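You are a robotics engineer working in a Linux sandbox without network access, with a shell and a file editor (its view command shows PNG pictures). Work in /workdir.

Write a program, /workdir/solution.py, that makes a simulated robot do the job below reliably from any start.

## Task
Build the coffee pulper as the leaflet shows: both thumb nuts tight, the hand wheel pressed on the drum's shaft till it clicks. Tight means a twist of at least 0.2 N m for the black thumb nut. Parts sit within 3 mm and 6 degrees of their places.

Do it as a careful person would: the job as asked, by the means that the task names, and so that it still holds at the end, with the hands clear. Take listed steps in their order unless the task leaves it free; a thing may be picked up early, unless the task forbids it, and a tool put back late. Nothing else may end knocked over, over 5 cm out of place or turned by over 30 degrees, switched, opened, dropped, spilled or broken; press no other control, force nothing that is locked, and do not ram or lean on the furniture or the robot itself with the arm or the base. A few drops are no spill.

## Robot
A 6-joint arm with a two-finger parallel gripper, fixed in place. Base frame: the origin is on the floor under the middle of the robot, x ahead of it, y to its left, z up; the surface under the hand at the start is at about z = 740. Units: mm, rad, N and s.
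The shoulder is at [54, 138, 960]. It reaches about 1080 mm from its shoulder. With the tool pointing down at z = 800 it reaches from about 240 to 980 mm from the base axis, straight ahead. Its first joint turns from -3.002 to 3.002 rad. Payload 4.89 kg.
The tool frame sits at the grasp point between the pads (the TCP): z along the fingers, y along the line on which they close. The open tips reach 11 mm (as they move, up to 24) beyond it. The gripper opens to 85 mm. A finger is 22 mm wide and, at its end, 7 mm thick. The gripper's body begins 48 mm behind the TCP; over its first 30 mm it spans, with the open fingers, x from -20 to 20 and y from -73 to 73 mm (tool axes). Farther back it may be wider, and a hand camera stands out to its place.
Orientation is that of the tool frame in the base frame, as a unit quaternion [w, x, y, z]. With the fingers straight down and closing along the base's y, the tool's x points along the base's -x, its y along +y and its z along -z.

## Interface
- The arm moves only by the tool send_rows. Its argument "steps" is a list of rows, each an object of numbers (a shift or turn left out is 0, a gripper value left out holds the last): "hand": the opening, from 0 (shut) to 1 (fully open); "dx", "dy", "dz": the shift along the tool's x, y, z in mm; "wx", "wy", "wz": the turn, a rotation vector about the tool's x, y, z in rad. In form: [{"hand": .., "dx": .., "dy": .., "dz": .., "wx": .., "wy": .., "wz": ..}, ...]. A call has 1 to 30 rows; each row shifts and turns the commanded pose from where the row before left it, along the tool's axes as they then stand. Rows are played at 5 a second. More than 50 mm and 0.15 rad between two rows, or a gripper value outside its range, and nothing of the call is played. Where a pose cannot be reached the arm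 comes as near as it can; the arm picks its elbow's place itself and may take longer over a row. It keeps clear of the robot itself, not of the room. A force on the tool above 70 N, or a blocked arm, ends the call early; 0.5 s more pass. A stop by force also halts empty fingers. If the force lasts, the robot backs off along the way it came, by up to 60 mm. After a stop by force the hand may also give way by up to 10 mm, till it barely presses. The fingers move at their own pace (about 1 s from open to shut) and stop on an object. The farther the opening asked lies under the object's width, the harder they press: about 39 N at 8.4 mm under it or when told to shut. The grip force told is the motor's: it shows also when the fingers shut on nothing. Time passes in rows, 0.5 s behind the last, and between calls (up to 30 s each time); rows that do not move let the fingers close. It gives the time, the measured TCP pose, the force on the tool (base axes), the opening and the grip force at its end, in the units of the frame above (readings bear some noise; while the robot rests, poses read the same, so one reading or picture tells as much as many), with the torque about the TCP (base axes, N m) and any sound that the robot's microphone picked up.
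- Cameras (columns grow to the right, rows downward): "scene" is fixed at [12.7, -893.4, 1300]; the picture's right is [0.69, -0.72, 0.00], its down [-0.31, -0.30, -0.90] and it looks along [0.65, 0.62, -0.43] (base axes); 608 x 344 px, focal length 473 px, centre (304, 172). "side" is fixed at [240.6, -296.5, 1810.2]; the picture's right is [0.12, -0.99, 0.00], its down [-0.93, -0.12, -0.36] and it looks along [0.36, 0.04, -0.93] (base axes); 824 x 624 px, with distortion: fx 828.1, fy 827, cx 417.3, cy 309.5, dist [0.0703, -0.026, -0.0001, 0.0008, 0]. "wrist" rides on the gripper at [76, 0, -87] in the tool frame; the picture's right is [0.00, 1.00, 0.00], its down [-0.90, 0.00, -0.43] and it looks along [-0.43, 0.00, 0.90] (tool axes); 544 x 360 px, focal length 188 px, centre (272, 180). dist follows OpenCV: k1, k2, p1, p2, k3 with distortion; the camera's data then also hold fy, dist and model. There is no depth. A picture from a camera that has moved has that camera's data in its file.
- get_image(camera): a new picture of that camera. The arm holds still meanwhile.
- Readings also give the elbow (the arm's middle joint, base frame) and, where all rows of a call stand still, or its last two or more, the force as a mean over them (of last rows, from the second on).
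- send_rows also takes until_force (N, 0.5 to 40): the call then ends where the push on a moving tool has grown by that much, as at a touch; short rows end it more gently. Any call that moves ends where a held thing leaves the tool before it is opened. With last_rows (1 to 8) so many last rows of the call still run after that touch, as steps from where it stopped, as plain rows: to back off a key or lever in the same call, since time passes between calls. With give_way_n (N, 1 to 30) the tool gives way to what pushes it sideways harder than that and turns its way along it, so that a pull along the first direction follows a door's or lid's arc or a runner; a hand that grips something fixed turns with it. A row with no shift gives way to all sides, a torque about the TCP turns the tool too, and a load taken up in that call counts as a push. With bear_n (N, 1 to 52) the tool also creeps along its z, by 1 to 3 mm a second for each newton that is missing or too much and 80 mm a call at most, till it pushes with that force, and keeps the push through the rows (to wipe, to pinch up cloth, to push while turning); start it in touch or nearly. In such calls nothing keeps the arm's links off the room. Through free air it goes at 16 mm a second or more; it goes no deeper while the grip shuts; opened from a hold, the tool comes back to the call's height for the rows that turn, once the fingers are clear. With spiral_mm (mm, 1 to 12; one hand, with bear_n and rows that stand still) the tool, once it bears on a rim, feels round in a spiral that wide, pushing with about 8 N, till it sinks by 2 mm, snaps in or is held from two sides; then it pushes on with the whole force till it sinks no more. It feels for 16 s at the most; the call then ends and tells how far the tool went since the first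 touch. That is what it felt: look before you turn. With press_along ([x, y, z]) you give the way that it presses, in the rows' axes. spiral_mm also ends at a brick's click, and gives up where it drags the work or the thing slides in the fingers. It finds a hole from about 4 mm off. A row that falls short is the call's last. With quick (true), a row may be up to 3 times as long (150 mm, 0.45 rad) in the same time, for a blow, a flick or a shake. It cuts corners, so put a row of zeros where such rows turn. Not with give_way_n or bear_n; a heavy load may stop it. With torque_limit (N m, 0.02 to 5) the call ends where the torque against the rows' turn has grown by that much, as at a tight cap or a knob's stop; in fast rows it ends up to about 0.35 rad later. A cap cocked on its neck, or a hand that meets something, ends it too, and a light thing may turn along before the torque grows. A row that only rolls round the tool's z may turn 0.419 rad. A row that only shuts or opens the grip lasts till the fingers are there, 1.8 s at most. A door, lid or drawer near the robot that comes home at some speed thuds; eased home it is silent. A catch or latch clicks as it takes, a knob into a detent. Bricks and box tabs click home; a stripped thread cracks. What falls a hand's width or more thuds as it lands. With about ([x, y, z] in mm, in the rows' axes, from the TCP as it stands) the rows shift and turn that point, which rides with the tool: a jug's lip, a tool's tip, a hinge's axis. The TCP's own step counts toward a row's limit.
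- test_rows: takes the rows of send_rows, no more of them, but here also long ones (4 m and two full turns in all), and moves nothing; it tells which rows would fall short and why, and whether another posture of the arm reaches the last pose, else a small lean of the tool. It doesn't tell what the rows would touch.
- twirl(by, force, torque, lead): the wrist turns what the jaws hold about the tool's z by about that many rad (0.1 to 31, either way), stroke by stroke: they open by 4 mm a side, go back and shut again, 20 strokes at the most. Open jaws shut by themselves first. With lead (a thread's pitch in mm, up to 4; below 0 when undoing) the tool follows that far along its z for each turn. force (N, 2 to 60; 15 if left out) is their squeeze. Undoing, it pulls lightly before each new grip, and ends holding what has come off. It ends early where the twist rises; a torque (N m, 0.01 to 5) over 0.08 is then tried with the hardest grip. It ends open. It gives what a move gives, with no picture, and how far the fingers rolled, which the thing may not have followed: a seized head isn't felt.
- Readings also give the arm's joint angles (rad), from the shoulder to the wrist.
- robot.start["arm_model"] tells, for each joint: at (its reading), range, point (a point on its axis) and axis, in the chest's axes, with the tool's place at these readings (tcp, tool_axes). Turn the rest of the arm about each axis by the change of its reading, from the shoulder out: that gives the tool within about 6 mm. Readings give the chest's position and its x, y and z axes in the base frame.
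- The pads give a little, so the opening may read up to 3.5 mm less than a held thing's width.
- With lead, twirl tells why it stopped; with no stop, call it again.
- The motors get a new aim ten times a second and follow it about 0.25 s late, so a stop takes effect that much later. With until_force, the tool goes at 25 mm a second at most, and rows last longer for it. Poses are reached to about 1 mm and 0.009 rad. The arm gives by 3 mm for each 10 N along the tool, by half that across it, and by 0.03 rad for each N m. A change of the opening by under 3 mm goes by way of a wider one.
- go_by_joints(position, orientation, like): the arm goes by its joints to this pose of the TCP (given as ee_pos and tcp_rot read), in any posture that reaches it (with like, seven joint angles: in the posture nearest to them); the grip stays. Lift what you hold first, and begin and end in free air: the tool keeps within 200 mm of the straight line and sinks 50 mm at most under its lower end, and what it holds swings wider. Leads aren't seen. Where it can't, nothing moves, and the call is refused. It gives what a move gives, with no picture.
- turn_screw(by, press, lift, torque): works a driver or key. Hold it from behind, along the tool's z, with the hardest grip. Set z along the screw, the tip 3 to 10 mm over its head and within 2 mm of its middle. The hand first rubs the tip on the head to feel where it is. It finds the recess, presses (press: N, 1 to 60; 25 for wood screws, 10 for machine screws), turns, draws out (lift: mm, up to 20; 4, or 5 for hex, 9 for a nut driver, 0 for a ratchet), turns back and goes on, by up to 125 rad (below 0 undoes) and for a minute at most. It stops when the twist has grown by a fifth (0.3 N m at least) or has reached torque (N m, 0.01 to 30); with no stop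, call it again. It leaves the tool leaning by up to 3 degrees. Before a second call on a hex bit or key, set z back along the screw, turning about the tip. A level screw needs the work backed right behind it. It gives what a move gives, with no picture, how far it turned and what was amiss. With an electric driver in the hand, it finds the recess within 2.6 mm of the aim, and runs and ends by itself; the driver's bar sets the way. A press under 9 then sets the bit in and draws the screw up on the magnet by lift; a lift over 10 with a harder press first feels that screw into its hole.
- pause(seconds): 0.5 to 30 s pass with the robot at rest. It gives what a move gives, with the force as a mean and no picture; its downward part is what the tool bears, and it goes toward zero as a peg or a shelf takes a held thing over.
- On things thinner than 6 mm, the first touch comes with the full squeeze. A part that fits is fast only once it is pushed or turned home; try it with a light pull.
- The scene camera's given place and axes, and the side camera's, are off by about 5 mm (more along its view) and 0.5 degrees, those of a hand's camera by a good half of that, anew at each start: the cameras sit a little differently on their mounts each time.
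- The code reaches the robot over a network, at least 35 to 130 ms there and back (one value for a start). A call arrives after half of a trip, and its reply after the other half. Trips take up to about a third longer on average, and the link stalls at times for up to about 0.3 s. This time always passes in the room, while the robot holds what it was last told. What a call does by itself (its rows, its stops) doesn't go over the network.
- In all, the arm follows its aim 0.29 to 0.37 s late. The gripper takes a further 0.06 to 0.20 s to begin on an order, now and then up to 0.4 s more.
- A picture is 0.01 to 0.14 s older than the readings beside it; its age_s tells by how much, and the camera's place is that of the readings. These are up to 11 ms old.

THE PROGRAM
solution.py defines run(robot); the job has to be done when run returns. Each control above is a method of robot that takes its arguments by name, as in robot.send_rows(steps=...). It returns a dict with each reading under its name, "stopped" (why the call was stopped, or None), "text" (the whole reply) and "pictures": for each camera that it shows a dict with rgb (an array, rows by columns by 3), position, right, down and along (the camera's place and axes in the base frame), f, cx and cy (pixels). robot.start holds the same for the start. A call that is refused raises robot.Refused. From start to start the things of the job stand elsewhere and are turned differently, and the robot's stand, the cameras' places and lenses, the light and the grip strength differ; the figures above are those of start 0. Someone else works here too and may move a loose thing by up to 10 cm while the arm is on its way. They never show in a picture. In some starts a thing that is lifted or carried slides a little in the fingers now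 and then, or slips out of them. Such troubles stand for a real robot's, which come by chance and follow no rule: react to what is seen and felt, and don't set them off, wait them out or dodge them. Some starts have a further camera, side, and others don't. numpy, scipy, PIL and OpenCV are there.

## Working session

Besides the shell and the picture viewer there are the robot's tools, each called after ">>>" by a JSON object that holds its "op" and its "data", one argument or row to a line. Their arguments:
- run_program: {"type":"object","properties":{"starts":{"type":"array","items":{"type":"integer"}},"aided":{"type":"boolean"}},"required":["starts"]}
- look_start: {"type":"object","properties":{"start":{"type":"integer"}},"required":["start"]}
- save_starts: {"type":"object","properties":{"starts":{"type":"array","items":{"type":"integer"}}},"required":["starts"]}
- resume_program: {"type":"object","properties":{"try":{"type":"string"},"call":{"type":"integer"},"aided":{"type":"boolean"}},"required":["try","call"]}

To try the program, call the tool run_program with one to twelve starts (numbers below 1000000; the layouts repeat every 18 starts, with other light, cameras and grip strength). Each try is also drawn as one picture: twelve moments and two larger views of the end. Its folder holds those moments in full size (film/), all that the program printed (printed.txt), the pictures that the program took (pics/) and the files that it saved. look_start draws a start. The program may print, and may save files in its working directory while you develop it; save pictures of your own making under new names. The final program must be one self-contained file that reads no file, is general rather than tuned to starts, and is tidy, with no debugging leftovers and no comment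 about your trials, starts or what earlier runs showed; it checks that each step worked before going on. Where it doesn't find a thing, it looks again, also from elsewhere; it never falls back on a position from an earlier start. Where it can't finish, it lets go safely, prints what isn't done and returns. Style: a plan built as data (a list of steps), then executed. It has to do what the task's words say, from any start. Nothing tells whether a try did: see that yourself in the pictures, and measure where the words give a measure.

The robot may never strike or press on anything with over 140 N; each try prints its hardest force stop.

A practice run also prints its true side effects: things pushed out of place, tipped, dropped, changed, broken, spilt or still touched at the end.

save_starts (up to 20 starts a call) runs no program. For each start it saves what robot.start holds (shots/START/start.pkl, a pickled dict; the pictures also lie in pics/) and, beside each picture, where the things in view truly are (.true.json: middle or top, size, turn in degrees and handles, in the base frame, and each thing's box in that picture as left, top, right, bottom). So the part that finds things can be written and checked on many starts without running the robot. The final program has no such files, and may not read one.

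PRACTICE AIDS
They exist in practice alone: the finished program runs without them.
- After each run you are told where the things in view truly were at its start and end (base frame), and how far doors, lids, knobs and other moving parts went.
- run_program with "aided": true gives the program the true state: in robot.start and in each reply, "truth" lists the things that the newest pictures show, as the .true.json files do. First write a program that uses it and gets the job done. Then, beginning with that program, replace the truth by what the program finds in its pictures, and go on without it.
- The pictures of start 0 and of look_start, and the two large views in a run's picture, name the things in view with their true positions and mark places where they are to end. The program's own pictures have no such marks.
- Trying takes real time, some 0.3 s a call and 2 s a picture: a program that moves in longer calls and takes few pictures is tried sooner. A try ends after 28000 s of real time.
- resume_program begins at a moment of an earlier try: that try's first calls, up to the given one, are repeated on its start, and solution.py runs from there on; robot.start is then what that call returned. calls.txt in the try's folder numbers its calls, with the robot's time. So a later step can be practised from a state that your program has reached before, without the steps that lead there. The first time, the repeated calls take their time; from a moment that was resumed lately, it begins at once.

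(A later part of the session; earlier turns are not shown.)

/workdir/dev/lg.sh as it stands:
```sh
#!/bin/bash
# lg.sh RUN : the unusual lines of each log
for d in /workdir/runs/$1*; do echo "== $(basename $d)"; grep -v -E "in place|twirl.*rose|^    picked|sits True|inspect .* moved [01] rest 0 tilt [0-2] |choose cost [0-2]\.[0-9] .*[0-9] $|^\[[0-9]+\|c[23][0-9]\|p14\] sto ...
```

```bash
cd /workdir && cat src/f_job.py
```

```text
# ---------------------------------------------------------------- the plan

@dataclass(eq=False)
class Step:
    """One part of the leaflet. Poses and offsets count in the frame's axes: x along the drum, y to the back, z up.

    way: the offsets by which the part comes to its seat; all but the first lie just before a tight place.
    short: how far above its seat it is let go, the best first.
    perches: places on the pulper where it may lie while the hand takes it anew.
    """
    name: str
    kind: Kind
    seat: np.ndarray
    way: tuple
    short: tuple = (0,)
    screw: bool = False
    click: bool = False
    perches: tuple = ()


PLAN = [
    Step("the drum", DRUM, shift(0, 0, 74) @ turn(Y, 90), ((0, 0, 48), (0, 0, 38), (0, 0, 17)), short=(0, 6, 12, 18, 24, 32)),
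    Step("the right bearing cap", CAP, shift(67, 0, 80), ((0, 0, 40), (0, 0, 28))),
    Step("the left bearing cap", CAP, shift(-67, 0, 80), ((0, 0, 40), (0, 0, 28))),
    Step("the right thumb nut", NUT, shift(67, 22, 92), ((0, 0, 22), (0, 0, 10)), short=(6,), screw=True),
    Step("the left thumb nut", NUT, shift(-67, 22, 92), ((0, 0, 22), (0, 0, 10)), short=(6,), screw=True),
    Step("the breast plate", PLATE, shift(0, -39.5, 32), ((0, 0, 68), (0, 0, 53))),
    Step("the bean chute", CHUTE, shift(0, -66.3, 9), ((0, -5, 35), (0, -4, 12), (0, 0, 9.5))),
    Step("the hopper", HOPPER, shift(0, 0, 104), ((0, 0, 32), (0, 0, 18))),
    Step("the hand wheel", WHEEL, shift(86, 0, 74) @ turn(Y, 90), ((36, 0, 0), (25, 0, 0)), click=True,
         perches=(shift(30, -15, 162), shift(-30, -15, 162), shift(0, -40, 162), shift(0, 8, 162))),
]

NUT_TORQUE = 0.3
NUT_PITCH = 1.0
SCREW_GRASP = Grasp(NUT, shift(z=15.5 + tip_reach(26)) @ DOWN, 26)
MOVES_PER_STEP = 14
SURVEY_Z = 1045.0
# Reach and bearing (against the frame's) of the survey's pictures; a further survey takes the other set.
SURVEYS = ([(590, a) for a in (-27, -9, 9, 27)] + [(800, a) for a in (27, 9, -9, -27)],
           [(720, a) for a in (-38, -19, 0, 19, 38)] + [(480, a) for a in (36, 12, -12, -36)])
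# The views from which the camera's mount is measured on the frame: distance, side, behind, yaw and lean.
CALIBRATION = ((230, 0.3, 0.12, -75, 0), (260, -0.3, 0.12, -40, 30), (200, 0, 0.12, 0, 0),
               (260, 0.3, 0.12, 40, 30), (230, -0.3, 0.12, 75, 0), (300, 0, 0.12, 0, -15))


def misfit(kind, T, seat):
    """By how many mm and degrees a pose is off a seat, as far as it matters for the kind."""
    if kind.round or kind is WHEEL:
        return np.linalg.norm((T - seat)[:3, 3]), degrees_between(T[:3, 2], seat[:3, 2])
    return min((gap(T @ twin @ pose(kind.shape.middle), seat @ pose(kind.shape.middle)) for twin in kind.twins), key=sum)


# ---------------------------------------------------------------- the job

class Job:
    def __init__(self, robot):
        self.robot, self.arm, self.vision = robot, Arm(robot), Vision()
        self.bench = Bench(self.arm.kin)
        self.frame = Thing(FRAME, np.eye(4))
        self.seated = {}
        self.part = self.grasp = self.marks = self.dropped = None
        self.decoys = []
        self.bare = np.zeros((0, 3))
        self.surveys = itertools.cycle(SURVEYS)

    # ------------------------------------------------------------ moving and looking

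    def travel(self, T):
        """Goes to a pose by a clear way, and makes up for what the arm is off at its end."""
        arm = self.arm
        stop = arm.follow(self.bench.route(arm.aim, T, self.grasp.width if self.grasp else arm.opening, self.grasp) + [T, T])
        if not stop and gap(arm.at, T)[0] > 2.5:
            stop = arm.follow([T] * 3)
            arm.aim = pose(arm.at[:3, 3], arm.aim[:3, :3])
            stop = stop or ("the arm fell short" if gap(arm.at, T)[0] > 20 else arm.line([T], 4))
        self.check_grip()
        if stop:
            raise Mishap(stop)

    def check_grip(self):
        if self.grasp and self.arm.width < 0.6 * self.grasp.width:
            self.dropped = self.part
            self.let_go(levelled(self.grasp.part_at(self.arm.at), TABLE_Z).pose)
            raise Mishap("it has slipped out of the fingers")

    def let_go(self, T):
        self.arm.grip(opening_for(self.grasp.width, RELEASE_SPARE))
        self.part.pose, self.grasp = T, None
        self.bench.things.insert(0, self.part)

    def release(self, T):
        self.let_go(T)
        self.arm.line([self.arm.aim @ shift(z=-BACK)], 5, until_force=12)

    def look(self):
        """A picture from where the hand is. What the hand holds is checked for a slide, then masked out."""
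        arm, grasp = self.arm, self.grasp
        view = self.robot.get_image(camera="wrist")["pictures"]["wrist"], arm.at, arm.width, self.vision.mount
        picture = Picture(*view)
        if not grasp:
            return picture
        pads = arm.at @ shift(z=tip_reach(grasp.width) - 6)
        T = self.vision.slid(grasp.part_at(arm.at), pads, picture, self.marks)
        if T is not None:
            self.grasp = Grasp(grasp.kind, inv(T) @ arm.at, grasp.width)
        self.marks = self.marks or self.vision.marks(self.grasp.part_at(arm.at), pads, picture)
        return Picture(*view, self.grasp.part_at(arm.at))

    def look_at(self, target, *view):
        self.travel(self.bench.viewpoint(target, self.arm.width, self.grasp, *view))
        return self.look()

    def near_side(self, target):
        return 1 if turn(Z, self.bench.bearing(target))[:3, 1] @ (self.arm.at[:3, 3] - target) > 0 else -1

    def look_around(self, target, distance):
        side = 0.45 * self.near_side(target)
        return [self.look_at(target, distance, *view) for view in ((side, 0.38), (-side, 0.38), (0, -0.05))]

    def move_frame(self, T):
        """Gives the frame, and what sits on it, a new pose. Returns the change."""
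        change = T @ inv(self.frame.pose)
        for thing in (self.frame, *self.seated.values()):
            thing.pose = change @ thing.pose
        return change

    def check_frame(self, pictures):
        seen = self.vision.fit(self.frame, pictures, self.bench.others(self.frame), NUDGED)
        if seen.points > 80 and seen.score < 0.18 or gap(seen.pose, self.frame.pose)[0] > 5:
            raise Mishap("the frame has moved")
        return self.move_frame(seen.pose)

    # ------------------------------------------------------------ finding things

    def bearings(self):
        """Where the frame may be: toward the largest patch of its blue in each first picture, then all round the front."""
        for data in self.robot.start["pictures"].values():
            blue = (self.vision.tinted(log_colours(np.asarray(data["rgb"])), BLUE) > 0.35).astype(np.uint8)
            _, _, stats, centres = cv2.connectedComponentsWithStats(cv2.erode(blue, np.ones((3, 3))))
            for u, v in centres[1:][np.argsort(-stats[1:, cv2.CC_STAT_AREA])[:1]]:
                ray = (np.multiply(u - data["cx"], data["right"]) + np.multiply(v - data["cy"], data["down"])) / data["f"] + data["along"]
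                point = data["position"] + ray * (TABLE_Z + 50 - data["position"][2]) / min(ray[2], -0.01)
                if 300 < np.linalg.norm((point - self.arm.kin.base[:3, 3])[:2]) < 1000:
                    yield self.bench.bearing(point)
        yield from (self.bench.bearing(self.arm.at[:3, 3]), 0, 50, -50)

    def scan(self, bearing):
        """Pictures of the table round a bearing, and the frame as it shows in them."""
        pictures = []
        for reach, angle in next(self.surveys):
            self.travel(pose((*self.arm.kin.base[:2, 3], SURVEY_Z)) @ turn(Z, bearing + angle) @ shift(reach) @ DOWN)
            pictures.append(self.look())
        self.vision.balance(pictures)
        middle = apply(self.arm.kin.base @ turn(Z, bearing), (660, 0, 0))
        return pictures, self.vision.locate(FRAME, pictures, [], middle, 360)

    def begin(self):
        """Finds the frame, measures the camera's mount on it, and finds everything else."""
        for bearing in self.bearings():
            pictures, self.frame = self.scan(bearing)
            if self.frame.score > 0.8 * LIKELY:
                break
        else:
            raise Mishap("the frame is nowhere to be seen")
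        self.bench.things = [self.frame, self.vision.locate(LEAFLET, pictures, [self.frame], self.frame.middle, 520)]
        self.bench.cruise_floor = TABLE_Z + 80
        close = [self.look_at(self.frame.middle, *view) for view in CALIBRATION]
        for reaches in ((6, 5, 4, 3, 3, 2), (3, 2, 1.5, 1.5, 1, 1, 1)):
            self.frame.pose = self.vision.fit(self.frame, pictures + close, [], LEVEL, reaches, calibrate=True).pose
        self.take_stock(pictures)
        self.bench.cruise_floor = TABLE_Z + 50

    def survey(self):
        pictures, frame = self.scan(self.bench.bearing(self.frame.middle))
        known = self.vision.judge(self.frame, pictures, list(self.seated.values()), LEVEL)
        if max(known.score, frame.score) < 0.6 * LIKELY:
            raise Mishap("the frame is nowhere to be seen")
        self.move_frame(max(known, frame, key=lambda thing: thing.score).pose)
        self.take_stock(pictures)

    def take_stock(self, pictures):
        """Confirms what is known, searches for the rest, the large things first, and notes where the table is bare."""
        things = [self.frame, *self.seated.values()]
        wanted = [LEAFLET, BOARD, BOARD, *sorted((step.kind for step in PLAN if step not in self.seated), key=lambda kind: -kind.shape.radius)]
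        for thing in [thing for thing in self.bench.things if thing not in things]:
            seen = self.vision.resolve(thing, pictures, self.bench.others(thing))
            if seen.score > 1.4 * LIKELY and thing.kind in wanted:
                things.append(seen)
                wanted.remove(thing.kind)
        for kind in wanted:
            thing = self.sight(kind, pictures, things + [decoy for decoy in self.decoys if decoy.kind is kind], self.frame.middle, 520)
            if thing.score > LIKELY or kind is LEAFLET:
                things.append(thing)
            elif kind.pinches:
                self.decoys = []
        self.bench.things = things
        view = Overhead(self.vision, pictures, [], WOOD, self.frame.middle[:2] - 450, 10, 90)
        bare = cv2.erode((view.layer(TABLE_Z)[8] > 0.12).astype(np.uint8), cv2.getStructuringElement(cv2.MORPH_ELLIPSE, (15, 15)), borderValue=0)
        self.bare = np.array([(*(view.corner + 20 * cell[::-1]), TABLE_Z) for cell in np.argwhere(bare[::2, ::2])]).reshape(-1, 3)

    def sight(self, kind, pictures, others, around, half):
        """The best match for a kind within a square."""
        found = self.vision.locate(kind, pictures, others, around, half)
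        # The plate's faces look alike, so it keeps the heading that it has beside the drum.
        if kind is PLATE and any(other.kind is DRUM and other.pose[:3, 2] @ found.pose[:3, 0] < -0.9 for other in others):
            found.pose = found.pose @ turn(Z, 180)
        return found

    def inspect(self, part):
        """Looks at a loose part from close by, and follows it if it has been moved."""
        for _ in range(3):
            target, others = part.middle, self.bench.others(part)
            pictures = self.look_around(target, 150 + part.kind.shape.radius)
            seen = self.vision.resolve(part, pictures, others)
            found = self.sight(part.kind, pictures, others, target, 130)
            if found.score > seen.score + 0.04:
                seen = found
            if seen.score < 1.2 * LIKELY:
                break
            part.pose, part.score = seen.pose, seen.score
            if np.linalg.norm(part.middle - target) < 30:
                return self.refresh_neighbours(part, pictures)
        self.discard(part)
        raise Mishap("it is not where it was")

    def refresh_neighbours(self, part, pictures):
        for thing in self.bench.others(part):
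            fixed = thing is self.frame or thing in self.seated.values()
            if not fixed and thing.kind.shape.least_depth(apply(inv(thing.pose), [part.middle]), 100) < 100:
                seen = self.vision.resolve(thing, pictures, self.bench.others(thing))
                if seen.score > SURE:
                    thing.pose = seen.pose

    def discard(self, part):
        self.bench.things.remove(part)
        self.decoys.append(part)

    def loose(self):
        return [thing for thing in self.bench.things if thing.kind.pinches and thing not in self.seated.values()]

    # ------------------------------------------------------------ choosing a move

    def rest_poses(self, part):
        """Poses for a part on the two roomiest handy spots of the bare table."""
        room = np.full(len(self.bare), 170.0)
        for thing in self.bench.others(part):
            room = np.minimum(room, thing.kind.shape.depth(apply(inv(thing.pose), self.bare + 5 * Z)) + 70 * (thing.kind is BOARD))
        merit = room - 0.4 * np.abs(np.linalg.norm((self.bare - self.arm.kin.base[:3, 3])[:, :2], axis=1) - 520)
        merit[room < part.kind.shape.radius + 25] = -np.inf
        spots = []
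        while len(spots) < 2 and np.isfinite(merit).any():
            spots.append(self.bare[merit.argmax()])
            merit[np.linalg.norm(self.bare - spots[-1], axis=1) < 150] = -np.inf
        return [pose(spot) @ turn(Z, yaw) @ rest for rest in part.kind.rests for spot in spots for yaw in distinct_yaws(part.kind, rest)[::5]]

    def distance_to_seat(self, part, step):
        return np.linalg.norm(part.middle - apply(self.frame.pose @ step.seat, part.kind.shape.middle))

    def choose(self, part, step):
        """The part's next move, and whether that brings it to its seat; None if there is no way."""
        F = self.frame.pose
        way = step.way @ F[:3, :3].T
        source = Site(self.bench, part, part.pose, way if self.distance_to_seat(part, step) < 25 else LIFT)
        perches = [F @ perch @ turn(Z, yaw) for perch in step.perches for yaw in range(0, 360, 30)]
        rests = lru_cache(lambda: [Site(self.bench, part, T) for T in self.rest_poses(part) + perches])
        for short in step.short:
            goal = Site(self.bench, part, F @ shift(z=short) @ step.seat, way, RELEASE_SPARE)
            move = link(goal, goal) and first_move(source, goal, rests)
            if move:
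                return move, move.target is goal
        return None

    def make_room(self, part, step):
        """Moves away a loose neighbour that keeps the fingers from the part."""
        for other in sorted(self.loose(), key=lambda thing: np.linalg.norm(thing.middle - part.middle))[1:3]:
            self.bench.things.remove(other)
            helps = self.choose(part, step)
            self.bench.things.append(other)
            if helps:
                self.inspect(other)
                source = Site(self.bench, other, other.pose)
                moves = [link(source, Site(self.bench, other, T)) for T in self.rest_poses(other) if T[2, 2] > 0.99 or other.kind is DRUM]
                if any(moves):
                    move = min(filter(None, moves), key=lambda move: move.cost)
                    self.pick(other, move)
                    return self.set_down(move.end)
        raise Mishap("there is no way to grasp it")

    # ------------------------------------------------------------ picking and placing

    def pick(self, part, move):
        """Takes a part up. The grasp counts as a miss till the part has come free."""
        arm, grasp = self.arm, move.grasp
        part.pose, arm.opening = move.start, opening_for(grasp.width, PICK_SPARE)
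        self.bench.misses.append(part.pose @ grasp.tool)
        self.travel(part.pose @ grasp.tool @ shift(z=-BACK))
        seen = self.vision.fit(part, [self.look()], self.bench.others(part), NUDGED, (5, 4, 3, 2, 1.5, 1))
        if seen.points > 30 and seen.score < 0.45 * part.score or np.linalg.norm(seen.middle - part.middle) > 3:
            raise Mishap("it has been moved")
        T = seen.pose @ grasp.tool
        blocked = arm.line([T @ shift(z=-12)], 4, until_force=8)
        if not blocked:
            arm.settle(T @ shift(z=-12))
            blocked = arm.line([arm.aim @ shift(z=12)], 2.5, until_force=6) and gap(arm.at, T)[0] > 2
        if not blocked:
            arm.grip(0)
        if blocked or abs(arm.width - grasp.width) > 2.5:
            if arm.width < 0.5 * grasp.width:
                self.discard(part)
            arm.grip(opening_for(grasp.width, PICK_SPARE))
            arm.line([arm.aim @ shift(z=-BACK)], 5, until_force=12)
            raise Mishap("the fingers did not get hold of it")
        miss = apply(inv(T), arm.at[:3, 3])
        self.part, self.grasp = part, Grasp(part.kind, grasp.tool @ shift(miss[0], 0, miss[2]), grasp.width)
        self.marks, self.decoys = None, []
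        self.bench.things.remove(part)
        self.look()
        stop = arm.line([pose(offset) @ arm.aim for offset in move.source.way[::-1]], 4, until_force=18)
        self.check_grip()
        if stop:
            self.release(seen.pose)
            raise Mishap("it does not come free")
        self.bench.misses.pop()

    def stops(self, T, way):
        """The tool's poses along a way to a pose of the part, checked for the part as it is held now."""
        site = Site(self.bench, self.part, T, way, RELEASE_SPARE, [self.grasp], strict=False)
        site.check(0, 0)
        if np.isinf(site.costs[0, 0]):
            raise Mishap("it does not lie well in the fingers")
        return [pose(offset) @ T @ self.grasp.tool for offset in way]

    def set_down(self, T):
        """Lowers the held part till it rests at a pose, and lets go."""
        self.travel(self.stops(T, LIFT)[0])
        self.look()
        start = self.stops(T, LIFT)[0]
        self.arm.line([start, shift(z=-LIFT[0][2] - 5) @ start], 2.5, until_force=4)
        self.check_grip()
        self.release(T)

    def fit_in(self, T, way, step):
        """Brings the held part to its seat, and lets go."""
        arm = self.arm
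        pictures = [self.look_at(self.frame.middle, 220, 0.7 * self.near_side(self.frame.middle))]
        T = self.check_frame(pictures) @ T
        self.travel(self.stops(T, way)[0])
        for _ in range(3):
            T = self.check_frame(pictures + [self.look()]) @ T
            stops, pictures = self.stops(T, way), []
            if self.push_home(T, stops, way[-1], step.click):
                return self.release(T)
            arm.line([U for U in stops[::-1] if (U - arm.at)[:3, 3] @ way[-1] > 0], 3, until_force=15)
            self.check_grip()
        raise Mishap("it does not go in")

    def push_home(self, T, stops, last, click):
        """Feels the part along its way, and round in a spiral where it is held up. Returns whether it has arrived."""
        arm, out = self.arm, unit(last)
        arm.heard = ""

        def left():
            return (self.grasp.part_at(arm.at).middle - apply(T, self.part.kind.shape.middle)) @ out

        def clicked():
            return "snap" in arm.heard or "click" in arm.heard

        held_up = arm.line(stops[:1], 2.5, until_force=7)
        for here, there in zip(stops, stops[1:] + [pose(-5 * out) @ T @ self.grasp.tool]):
            if not held_up:
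                arm.settle(here, inv(self.grasp.tool)[:3, 3])
                held_up = arm.line([there @ inv(here) @ arm.aim], 2, until_force=7)
        self.check_grip()
        if left() > 2 and not clicked():
            arm.follow([arm.aim] * 2, bear_n=8, spiral_mm=4, press_along=list(-out @ arm.aim[:3, :3]))
            self.check_grip()
        if click and left() < 6 and not clicked():
            arm.line([pose(-10 * out) @ arm.aim], 1, until_force=10)
        return clicked() if click else left() < max(3.5, 0.2 * last @ out)

    def lay_aside(self):
        """Sets what the hand holds down on the bare table, else where it came from, else on what is right below."""
        for lift, strict in ((0, True), (0, False), (5, False), (12, False)):
            poses = self.rest_poses(self.part) + [self.part.pose] * (not strict)
            sites = [Site(self.bench, self.part, shift(z=lift) @ T, grasps=[self.grasp], strict=strict) for T in poses]
            moves = [move for site in sites for move in [link(site, site)] if move]
            for move in sorted(moves, key=lambda move: move.cost - 2 * move.end[2, 2])[:3]:
                with contextlib.suppress(Mishap):
                    self.set_down(move.end)
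                if not self.grasp:
                    return
        self.arm.line([shift(z=TABLE_Z - self.arm.aim[2, 3]) @ self.arm.aim], 4, until_force=4)
        self.release(self.grasp.part_at(self.arm.at).pose)

    def screw_down(self, nut, step):
        """Turns a nut that sits on its stud till it is tight."""
        arm, T = self.arm, self.frame.pose @ shift(z=step.short[0]) @ step.seat
        site = Site(self.bench, nut, T, grasps=[SCREW_GRASP])
        move = link(site, site)
        if not move:
            raise Mishap("the hand cannot get over the nut")
        tool, arm.opening = move.end @ SCREW_GRASP.tool, opening_for(SCREW_GRASP.width, PICK_SPARE)
        self.travel(tool @ shift(z=-BACK))
        arm.line([tool], 4, until_force=8)
        arm.settle(tool)
        tight = any("torque" in (arm.twirl(by=31, force=15, torque=NUT_TORQUE, lead=NUT_PITCH) or "") for _ in range(5))
        arm.line([arm.aim @ shift(z=-BACK)], 5, until_force=12)
        if not tight:
            raise Mishap("the nut does not get tight")
        nut.pose = self.frame.pose @ step.seat

    # ------------------------------------------------------------ the steps

    def sits(self, part, step, pictures):
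        """Whether pictures show a part in its seat. It takes the pose that they show."""
        others, seat = self.bench.others(part), Thing(part.kind, self.frame.pose @ step.seat)
        close = self.vision.judge(seat, pictures, others, SEATED, (2, 1.5, 1))
        loose = self.vision.judge(seat, pictures, others, LOOSE)
        seen = close if close.score > 0.75 * loose.score else loose
        off, angle = misfit(part.kind, seen.pose, seat.pose)
        good = seen.score > 0.8 * LIKELY and off < 2.5 and angle < 5
        part.pose = seat.pose if good else seen.pose
        return good

    def carry(self, part, step):
        """Makes a part's next move. Returns whether that has brought it to its seat."""
        choice = self.choose(part, step)
        if not choice:
            self.make_room(part, step)
            return False
        move, last = choice
        self.pick(part, move)
        if last:
            self.fit_in(move.end, move.target.way, step)
            part.pose = self.frame.pose @ step.seat
        else:
            self.set_down(move.end)
        return last

    def advance(self, step):
        """Makes one move for a step, and checks the step if that was its last."""
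        parts = [thing for thing in self.loose() if thing.kind is step.kind]
        if not parts:
            raise Mishap("it is not in sight")
        part = min(parts, key=lambda thing: self.distance_to_seat(thing, step))
        self.inspect(part)
        there = self.distance_to_seat(part, step) < (8 if step.screw else 2) and not step.click
        if there or self.carry(part, step):
            if step.screw:
                self.screw_down(part, step)
            pictures = self.look_around(part.middle, 200)
            self.check_frame(pictures)
            if not self.sits(part, step, pictures) and not step.click:
                raise Mishap("it does not sit right")
            self.seated[step] = part

    def back_off(self):
        """Feels its way to where the hand has room."""
        arm = self.arm

        def room(T):
            return self.bench.room(T, arm.width, self.bench.things, self.grasp)

        def merit(T):
            rooms = [room(U) for U in blend(arm.aim, T, 6)]
            return min(rooms) + 0.2 * rooms[-1]

        for _ in range(3):
            if room(arm.aim) < 10:
                ways = [pose(BACK * unit(way)) @ arm.aim for way in itertools.product((0, -1, 1), (0, -1, 1), (1, 0)) if any(way)]
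                arm.line([max([arm.aim @ shift(z=-BACK)] * (not self.grasp) + ways, key=merit)], 4, until_force=15)
                self.check_grip()

    def recover(self):
        """Draws the hand back and empties it, and looks for a dropped part where it fell."""
        self.back_off()
        if self.grasp:
            self.lay_aside()
        part, self.dropped = self.dropped, None
        if part:
            self.inspect(part)

    def do(self, step):
        """Works at a step till it is done, looking over the whole table after each mishap. Returns whether it is done."""
        upset = False
        for _ in range(MOVES_PER_STEP):
            try:
                if upset:
                    self.recover()
                    self.survey()
                upset = False
                self.advance(step)
            except (Mishap, self.robot.Refused) as mishap:
                print(f"{step.name}: {mishap}")
                upset = True
            if step in self.seated:
                return True
        return False

    def finish(self):
        """Leaves the hand empty and clear of everything."""
        self.dropped = None
        self.recover()
        self.travel(self.bench.climb(self.arm.aim, SURVEY_Z)[-1])


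def run(robot):
    job = Job(robot)
    try:
        job.begin()
        for step in PLAN:
            if not job.do(step):
                break
            print(f"{step.name}: in place")
        job.finish()
    except (Mishap, robot.Refused) as mishap:
        print(mishap)
    left = [step.name for step in PLAN if step not in job.seated]
    print("Not done: " + ", ".join(left) if left else "The pulper is built.")
```

>>> {"op": "run_program", "data": {
  "starts": [4,13,15,10,5,6,7,2],
  "aided": true
}}

```text
start 4: the program ran to its end; ended at 1973 s after 948 calls; force stops 0; side effects: none; picture: runs/017_start4/film.png
truly, at the start (base frame, mm): pulper frame middle [320.0, 617.0, 799.0], turned 48.0 degrees; copper drum middle [166.0, 841.0, 777.0], turned -135.0 degrees; breast plate middle [224.0, 907.0, 785.0], turned -45.0 degrees; bean chute middle [100.0, 770.0, 769.0], turned -45.0 degrees; bearing cap middle [588.0, 398.0, 755.0], turned -168.0 degrees; bearing cap middle [496.0, 277.0, 746.0], turned -159.0 degrees; cherry hopper middle [540.0, 595.0, 778.0], turned -53.0 degrees; black thumb nut middle [564.0, 492.0, 761.0], turned 143.0 degrees; black thumb nut middle [434.0, 356.0, 752.0], turned 44.0 degrees; hand wheel middle [365.0, 448.0, 774.0], turned 117.0 degrees; red sock middle [705.0, 348.0, 748.0], its own corners (two of the hem, then the upper outer ends) [[582.0, 270.0, 752.0], [748.0, 297.0, 748.0], [804.0, 463.0, 751.0], [750.0, 477.0, 756.0]], the middle of its top edge [683.0, 330.0, 746.0], 100% lying open; red sock middle [702.0, 350.0, 742.0], its own corners (two of the hem, then the upper outer ends) [[579.0, 273.0, 744.0], [746.0, 300.0, 742.0], [802.0, 466.0, 743.0], [745.0, 482.0, 745.0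]], the middle of its top edge [680.0, 333.0, 741.0], 100% lying open; right coffee pulper parts board middle [548.0, 470.0, 744.0], turned -45.0 degrees
truly, at the end (base frame, mm): pulper frame middle [320.0, 617.0, 799.0], turned 48.0 degrees; copper drum middle [319.0, 641.0, 813.0], turned 138.0 degrees; breast plate middle [336.0, 602.0, 808.0], turned 48.0 degrees; bean chute middle [356.0, 583.0, 770.0], turned 47.0 degrees; bearing cap middle [353.0, 677.0, 826.0], turned -133.0 degrees; bearing cap middle [262.0, 579.0, 826.0], turned -133.0 degrees; cherry hopper middle [312.0, 625.0, 873.0], turned 48.0 degrees; black thumb nut middle [336.0, 693.0, 844.0], turned 3.0 degrees; black thumb nut middle [246.0, 594.0, 844.0], turned 61.0 degrees; hand wheel middle [387.0, 717.0, 794.0], turned -1.0 degrees; right coffee pulper parts board middle [548.0, 470.0, 744.0], turned -45.0 degrees; red sock middle [705.0, 348.0, 748.0], its own corners (two of the hem, then the upper outer ends) [[582.0, 270.0, 752.0], [748.0, 297.0, 748.0], [804.0, 463.0, 751.0], [750.0, 477.0, 756.0]], the middle of its top edge [683.0, 330.0, 746.0], 100% lying open; red sock middle [702.0, 350.0, 742.0], its own corners (two of the hem, then the upper outer ends) [[579.0, 273.0, 744.0], [746.0, 300.0, 742.0], [802.0, 466.0, 743.0], [745.0, 482.0, 745.0]], the middle of its top edge [680.0, 333.0, 741.0], 100% lying open
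c763 hand wheel: it is not in sight
c795 hand wheel: it is not in sight
c823 hand wheel: it is not in sight
c857 hand wheel: it is not in sight
c885 hand wheel: it is not in sight
c917 hand wheel: it is not in sight
c947 hand wheel: it is not in sight
c948 done: the hand wheel 1485s

start 13: the program ran to its end; ended at 1121 s after 451 calls; force stops 0; side effects: none; picture: runs/017_start13/film.png
truly, at the start (base frame, mm): pulper frame middle [646.0, 241.0, 799.0], turned 125.0 degrees; copper drum middle [749.0, 492.0, 777.0], turned 178.0 degrees; breast plate middle [836.0, 494.0, 785.0], turned -92.0 degrees; bean chute middle [652.0, 491.0, 769.0], turned -92.0 degrees; bearing cap middle [947.0, -56.0, 746.0], turned 135.0 degrees; bearing cap middle [599.0, -27.0, 746.0], turned 148.0 degrees; cherry hopper middle [851.0, 83.0, 776.0], turned 81.0 degrees; black thumb nut middle [817.0, -160.0, 761.0], turned 31.0 degrees; black thumb nut middle [1036.0, -113.0, 752.0], turned 168.0 degrees; hand wheel middle [704.0, 0.0, 775.0], turned -90.0 degrees
truly, at the end (base frame, mm): pulper frame middle [646.0, 241.0, 799.0], turned 125.0 degrees; copper drum middle [621.0, 244.0, 813.0], turned -145.0 degrees; breast plate middle [663.0, 252.0, 808.0], turned 125.0 degrees; bean chute middle [685.0, 268.0, 770.0], turned 126.0 degrees; bearing cap middle [669.0, 176.0, 826.0], turned 125.0 degrees; bearing cap middle [593.0, 285.0, 826.0], turned 125.0 degrees; cherry hopper middle [636.0, 233.0, 873.0], turned 125.0 degrees; black thumb nut middle [575.0, 273.0, 844.0], turned 81.0 degrees; black thumb nut middle [651.0, 163.0, 844.0], turned 156.0 degrees; hand wheel middle [567.0, 322.0, 812.0], turned 34.0 degrees; left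 coffee pulper parts board middle [740.0, 498.0, 753.0], turned -92.0 degrees
c451 pulper is built. 887s

start 15: the program ran to its end; ended at 1392 s after 612 calls; force stops 0; side effects: none; picture: runs/017_start15/film.png
truly, at the start (base frame, mm): pulper frame middle [673.0, 76.0, 799.0], turned -1.0 degrees; copper drum middle [637.0, 333.0, 777.0], turned -176.0 degrees; breast plate middle [724.0, 346.0, 785.0], turned -86.0 degrees; bean chute middle [541.0, 322.0, 769.0], turned -86.0 degrees; bearing cap middle [497.0, -195.0, 746.0], turned 71.0 degrees; bearing cap middle [429.0, -101.0, 746.0], turned -71.0 degrees; cherry hopper middle [756.0, -138.0, 778.0], turned 163.0 degrees; black thumb nut middle [587.0, -262.0, 761.0], turned -14.0 degrees; black thumb nut middle [653.0, -287.0, 761.0], turned 177.0 degrees; hand wheel middle [599.0, -75.0, 774.0], turned 85.0 degrees; right coffee pulper parts board middle [670.0, -205.0, 744.0], turned -90.0 degrees
truly, at the end (base frame, mm): pulper frame middle [673.0, 76.0, 799.0], turned -1.0 degrees; copper drum middle [691.0, 93.0, 813.0], turned 89.0 degrees; breast plate middle [673.0, 55.0, 808.0], turned -1.0 degrees; bean chute middle [673.0, 27.0, 770.0], turned -1.0 degrees; bearing cap middle [606.0, 94.0, 826.0], turned 179.0 degrees; bearing cap middle [740.0, 92.0, 826.0], turned -1.0 degrees; cherry hopper middle [673.0, 88.0, 873.0], turned -1.0 degrees; black thumb nut middle [741.0, 115.0, 844.0], turned -50.0 degrees; black thumb nut middle [607.0, 117.0, 844.0], turned -127.0 degrees; hand wheel middle [785.0, 92.0, 812.0], turned -93.0 degrees; coffee pulper leaflet middle [940.0, 65.0, 873.0], turned -91.0 degrees
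c159 left bearing cap: the fingers did not get hold of it
c612 pulper is built. 1076s

start 10: the program ran to its end; ended at 1051 s after 430 calls; force stops 0; side effects: none; picture: runs/017_start10/film.png
truly, at the start (base frame, mm): pulper frame middle [517.0, 1.0, 799.0], turned -162.0 degrees; copper drum middle [623.0, 230.0, 777.0], turned 178.0 degrees; breast plate middle [710.0, 232.0, 785.0], turned -92.0 degrees; bean chute middle [526.0, 229.0, 769.0], turned -92.0 degrees; bearing cap middle [842.0, -348.0, 746.0], turned -35.0 degrees; bearing cap middle [528.0, -390.0, 752.0], turned -153.0 degrees; cherry hopper middle [736.0, -251.0, 778.0], turned -90.0 degrees; black thumb nut middle [618.0, -289.0, 761.0], turned 149.0 degrees; black thumb nut middle [699.0, -386.0, 761.0], turned -153.0 degrees; hand wheel middle [592.0, -182.0, 775.0], turned 93.0 degrees; right coffee pulper parts board middle [670.0, -305.0, 744.0], turned -90.0 degrees; left coffee pulper parts board middle [614.0, 236.0, 753.0], turned -92.0 degrees
truly, at the end (base frame, mm): pulper frame middle [517.0, 1.0, 799.0], turned -162.0 degrees; copper drum middle [505.0, -21.0, 813.0], turned -72.0 degrees; breast plate middle [511.0, 22.0, 808.0], turned -163.0 degrees; bean chute middle [502.0, 47.0, 770.0], turned -163.0 degrees; bearing cap middle [586.0, 4.0, 826.0], turned 17.0 degrees; bearing cap middle [458.0, -35.0, 826.0], turned 17.0 degrees; cherry hopper middle [520.0, -11.0, 873.0], turned -162.0 degrees; black thumb nut middle [465.0, -57.0, 844.0], turned 123.0 degrees; black thumb nut middle [593.0, -16.0, 844.0], turned -150.0 degrees; hand wheel middle [415.0, -49.0, 812.0], turned 107.0 degrees; right coffee pulper parts board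 middle [670.0, -305.0, 744.0], turned -90.0 degrees; left coffee pulper parts board middle [614.0, 236.0, 753.0], turned -92.0 degrees
c430 pulper is built. 847s

start 5: the program ran to its end; ended at 1107 s after 437 calls; force stops 0; side effects: none; picture: runs/017_start5/film.png
truly, at the start (base frame, mm): pulper frame middle [325.0, 610.0, 799.0], turned 68.0 degrees; copper drum middle [110.0, 776.0, 777.0], turned -141.0 degrees; breast plate middle [174.0, 835.0, 785.0], turned -51.0 degrees; bean chute middle [37.0, 712.0, 769.0], turned -51.0 degrees; bearing cap middle [634.0, 432.0, 755.0], turned 68.0 degrees; bearing cap middle [249.0, 351.0, 746.0], turned 56.0 degrees; cherry hopper middle [521.0, 520.0, 778.0], turned -45.0 degrees; black thumb nut middle [392.0, 313.0, 752.0], turned 105.0 degrees; black thumb nut middle [671.0, 586.0, 752.0], turned 54.0 degrees; hand wheel middle [427.0, 427.0, 775.0], turned -45.0 degrees; left coffee pulper parts board middle [99.0, 775.0, 753.0], turned -51.0 degrees
truly, at the end (base frame, mm): pulper frame middle [325.0, 610.0, 799.0], turned 67.0 degrees; copper drum middle [315.0, 633.0, 813.0], turned 158.0 degrees; breast plate middle [344.0, 602.0, 808.0], turned 67.0 degrees; bean chute middle [369.0, 592.0, 770.0], turned 68.0 degrees; bearing cap middle [282.0, 555.0, 826.0], turned 67.0 degrees; bearing cap middle [334.0, 680.0, 826.0], turned 68.0 degrees; cherry hopper middle [313.0, 615.0, 873.0], turned 67.0 degrees; black thumb nut middle [262.0, 564.0, 844.0], turned 159.0 degrees; black thumb nut middle [314.0, 688.0, 844.0], turned 10.0 degrees; hand wheel middle [351.0, 721.0, 812.0], turned -22.0 degrees; coffee pulper leaflet middle [438.0, 873.0, 873.0], turned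 -38.0 degrees; left coffee pulper parts board middle [99.0, 775.0, 753.0], turned -51.0 degrees
c77 right bearing cap: the fingers did not get hold of it
c437 pulper is built. 921s

start 6: the program ran to its end; ended at 1257 s after 498 calls; force stops 0; side effects: none; picture: runs/017_start6/film.png
truly, at the start (base frame, mm): pulper frame middle [721.0, -37.0, 799.0], turned -3.0 degrees; copper drum middle [681.0, 193.0, 777.0], turned -172.0 degrees; breast plate middle [767.0, 211.0, 785.0], turned -82.0 degrees; bean chute middle [586.0, 176.0, 769.0], turned -82.0 degrees; bearing cap middle [572.0, -413.0, 752.0], turned -115.0 degrees; bearing cap middle [559.0, -480.0, 746.0], turned 169.0 degrees; cherry hopper middle [807.0, -255.0, 778.0], turned -166.0 degrees; black thumb nut middle [555.0, -343.0, 752.0], turned 118.0 degrees; black thumb nut middle [644.0, -193.0, 752.0], turned 16.0 degrees; hand wheel middle [712.0, -417.0, 775.0], turned -91.0 degrees; left coffee pulper parts board middle [672.0, 198.0, 753.0], turned -82.0 degrees; yellow face cloth middle [756.0, 413.0, 760.0], its own corners [[658.0, 427.0, 743.0], [735.0, 355.0, 743.0], [929.0, 432.0, 743.0], [725.0, 523.0, 745.0]], 34% lying open
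truly, at the end (base frame, mm): pulper frame middle [721.0, -37.0, 799.0], turned -3.0 degrees; copper drum middle [739.0, -19.0, 813.0], turned 87.0 degrees; breast plate middle [720.0, -58.0, 808.0], turned -2.0 degrees; bean chute middle [720.0, -85.0, 770.0], turned -2.0 degrees; bearing cap middle [790.0, -21.0, 826.0], turned -2.0 degrees; bearing cap middle [656.0, -15.0, 826.0], turned 177.0 degrees; cherry hopper middle [722.0, -24.0, 873.0], turned -2.0 degrees; black thumb nut middle [656.0, 6.0, 844.0], turned 153.0 degrees; black thumb nut middle [790.0, 0.0, 844.0], turned -18.0 degrees; hand wheel middle [834.0, -24.0, 812.0], turned -96.0 degrees; coffee pulper leaflet middle [988.0, -81.0, 873.0], turned -90.0 degrees; left coffee pulper parts board middle [672.0, 198.0, 753.0], turned -82.0 degrees
c74 right bearing cap: it has been moved
c139 left bearing cap: it has slipped out of the fingers
c498 pulper is built. 1038s

start 7: the program ran to its end; ended at 1358 s after 589 calls; force stops 0; side effects: none; picture: runs/017_start7/film.png
truly, at the start (base frame, mm): pulper frame middle [585.0, 460.0, 799.0], turned 135.0 degrees; copper drum middle [454.0, 649.0, 777.0], turned -137.0 degrees; breast plate middle [514.0, 713.0, 785.0], turned -47.0 degrees; bean chute middle [386.0, 581.0, 769.0], turned -47.0 degrees; bearing cap middle [576.0, 149.0, 746.0], turned 167.0 degrees; bearing cap middle [573.0, 244.0, 746.0], turned 178.0 degrees; cherry hopper middle [840.0, 343.0, 778.0], turned -45.0 degrees; black thumb nut middle [743.0, 478.0, 752.0], turned 49.0 degrees; black thumb nut middle [796.0, 449.0, 752.0], turned 152.0 degrees; hand wheel middle [795.0, 207.0, 775.0], turned -144.0 degrees
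truly, at the end (base frame, mm): pulper frame middle [585.0, 460.0, 799.0], turned 135.0 degrees; copper drum middle [560.0, 460.0, 813.0], turned -135.0 degrees; breast plate middle [599.0, 475.0, 808.0], turned 135.0 degrees; bean chute middle [619.0, 494.0, 770.0], turned 136.0 degrees; bearing cap middle [619.0, 401.0, 826.0], turned 135.0 degrees; bearing cap middle [525.0, 496.0, 826.0], turned 135.0 degrees; cherry hopper middle [576.0, 452.0, 873.0], turned 135.0 degrees; black thumb nut middle [509.0, 479.0, 844.0], turned 68.0 degrees; black thumb nut middle [604.0, 385.0, 844.0], turned 161.0 degrees; hand wheel middle [493.0, 527.0, 812.0], turned -135.0 degrees; left coffee pulper parts board middle [444.0, 648.0, 753.0], turned -47.0 degrees; coffee pulper leaflet middle [790.0, 674.0, 873.0], turned -43.0 degrees; yellow face cloth middle [313.0, 827.0, 760.0], its own corners [[234.0, 767.0, 743.0], [339.0, 771.0, 743.0], [422.0, 962.0, 743.0], [213.0, 883.0, 745.0]], 34% lying open
c379 bean chute: it does not sit right
c473 hopper: it has slipped out of the fingers
c479 hopper: it is not where it was
c589 pulper is built. 1048s

start 2: the program ran to its end; ended at 1050 s after 428 calls; force stops 0; side effects: none; picture: runs/017_start2/film.png
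truly, at the start (base frame, mm): pulper frame middle [573.0, -448.0, 799.0], turned 69.0 degrees; copper drum middle [779.0, -283.0, 777.0], turned 138.0 degrees; breast plate middle [847.0, -338.0, 785.0], turned -132.0 degrees; bean chute middle [705.0, -221.0, 769.0], turned -132.0 degrees; bearing cap middle [485.0, -555.0, 746.0], turned 51.0 degrees; bearing cap middle [314.0, -714.0, 755.0], turned -157.0 degrees; cherry hopper middle [485.0, -698.0, 778.0], turned -135.0 degrees; black thumb nut middle [235.0, -608.0, 752.0], turned -145.0 degrees; black thumb nut middle [445.0, -793.0, 761.0], turned -83.0 degrees; hand wheel middle [379.0, -589.0, 775.0], turned -156.0 degrees; right coffee pulper parts board middle [400.0, -689.0, 744.0], turned -135.0 degrees
truly, at the end (base frame, mm): pulper frame middle [573.0, -448.0, 799.0], turned 69.0 degrees; copper drum middle [562.0, -426.0, 813.0], turned 159.0 degrees; breast plate middle [592.0, -456.0, 808.0], turned 69.0 degrees; bean chute middle [618.0, -466.0, 770.0], turned 69.0 degrees; bearing cap middle [580.0, -379.0, 826.0], turned -111.0 degrees; bearing cap middle [533.0, -504.0, 826.0], turned -111.0 degrees; cherry hopper middle [562.0, -443.0, 873.0], turned 69.0 degrees; black thumb nut middle [559.0, -371.0, 844.0], turned -76.0 degrees; black thumb nut middle [512.0, -497.0, 844.0], turned -37.0 degrees; hand wheel middle [596.0, -337.0, 812.0], turned 160.0 degrees; left coffee pulper parts board middle [776.0, -273.0, 753.0], turned -132.0 degrees; coffee pulper leaflet middle [867.0, -590.0, 873.0], turned -138.0 degrees
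c428 pulper is built. 837s
```

```bash
cd /workdir && dev/lg.sh 017_start4 200 | head -120
```

```text
== 017_start4
[73|c52|p14] stock bo[156,840,744]0.70 bo[549,471,744]0.51 dr[167,842,776]0.57 ho[541,595,778]0.48 pl[224,908,785]0.55 wh[366,448,775]0.62 ch[101,770,769]0.56 ca[588,398,755]0.54 ca[69,1019,756]0.32 n
 ! c97 175.6 SPIRAL-sank   [-1,0,-2] 55.7
 ! c153 271.5    [3,5,3] 64.0
[272|c153|p31]  push TRUE[0,-1,-2]t4 -> [0.2,-0.5,-0.5] F [6,1,3] True
## the left bearing cap: it is not where it was
[360|c214|p49] stock ca[497,277,746]0.39 bare 183
[759|c366|p76]  push TRUE[0,-1,0]t0 -> [0,0.4,2] F [0,1,0] True
    p105 SLID [0.4,-0.5,3.4][0.5,-0.5,-0.1] TRUE[-2,0,-1]t0 was TRUE[-1,-1,-4]t0
 ! c533 1176.1 SPIRAL-sank   [-1,0,0] 12.2
[1210|c559|p112] inspect wheel [365,448,774] 0.60 moved 0 rest 0 tilt 10 TRUE[0,0,0]t9
    choose cost 0.5 w26 g0.0 lean 10>0 VIA [337,602,902]
[1255|c587|p118] inspect wheel [339,605,929] 0.57 moved 3 rest 0 tilt 0 TRUE[-1,0,-1]t0
    choose cost 6.0 w10 g0.2 lean 90>60 
    p121 frame [-0.1,0.8,0][0,0,-0.1] TRUE[-1,0,0]t0
 ! c610 1308.2 LEFT thud  [0,1,0] 0.0
## the hand wheel: it has slipped out of the fingers
## the hand wheel: it is not where it was
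[1366|c647|p132] stock  bare 124
## the hand wheel: it is not in sight
[1430|c679|p141] stock  bare 218
## the hand wheel: it is not in sight
[1479|c703|p149] stock  bare 122
## the hand wheel: it is not in sight
[1539|c735|p158] stock  bare 219
## the hand wheel: it is not in sight
[1604|c763|p166] stock  bare 126
## the hand wheel: it is not in sight
[1664|c795|p175] stock  bare 219
## the hand wheel: it is not in sight
[1721|c823|p183] stock  bare 124
## the hand wheel: it is not in sight
[1784|c857|p192] stock  bare 219
## the hand wheel: it is not in sight
[1841|c885|p200] stock  bare 124
## the hand wheel: it is not in sight
[1901|c917|p209] stock  bare 219
## the hand wheel: it is not in sight
[1955|c947|p217] stock  bare 123
## the hand wheel: it is not in sight
## Not done: the hand wheel
```

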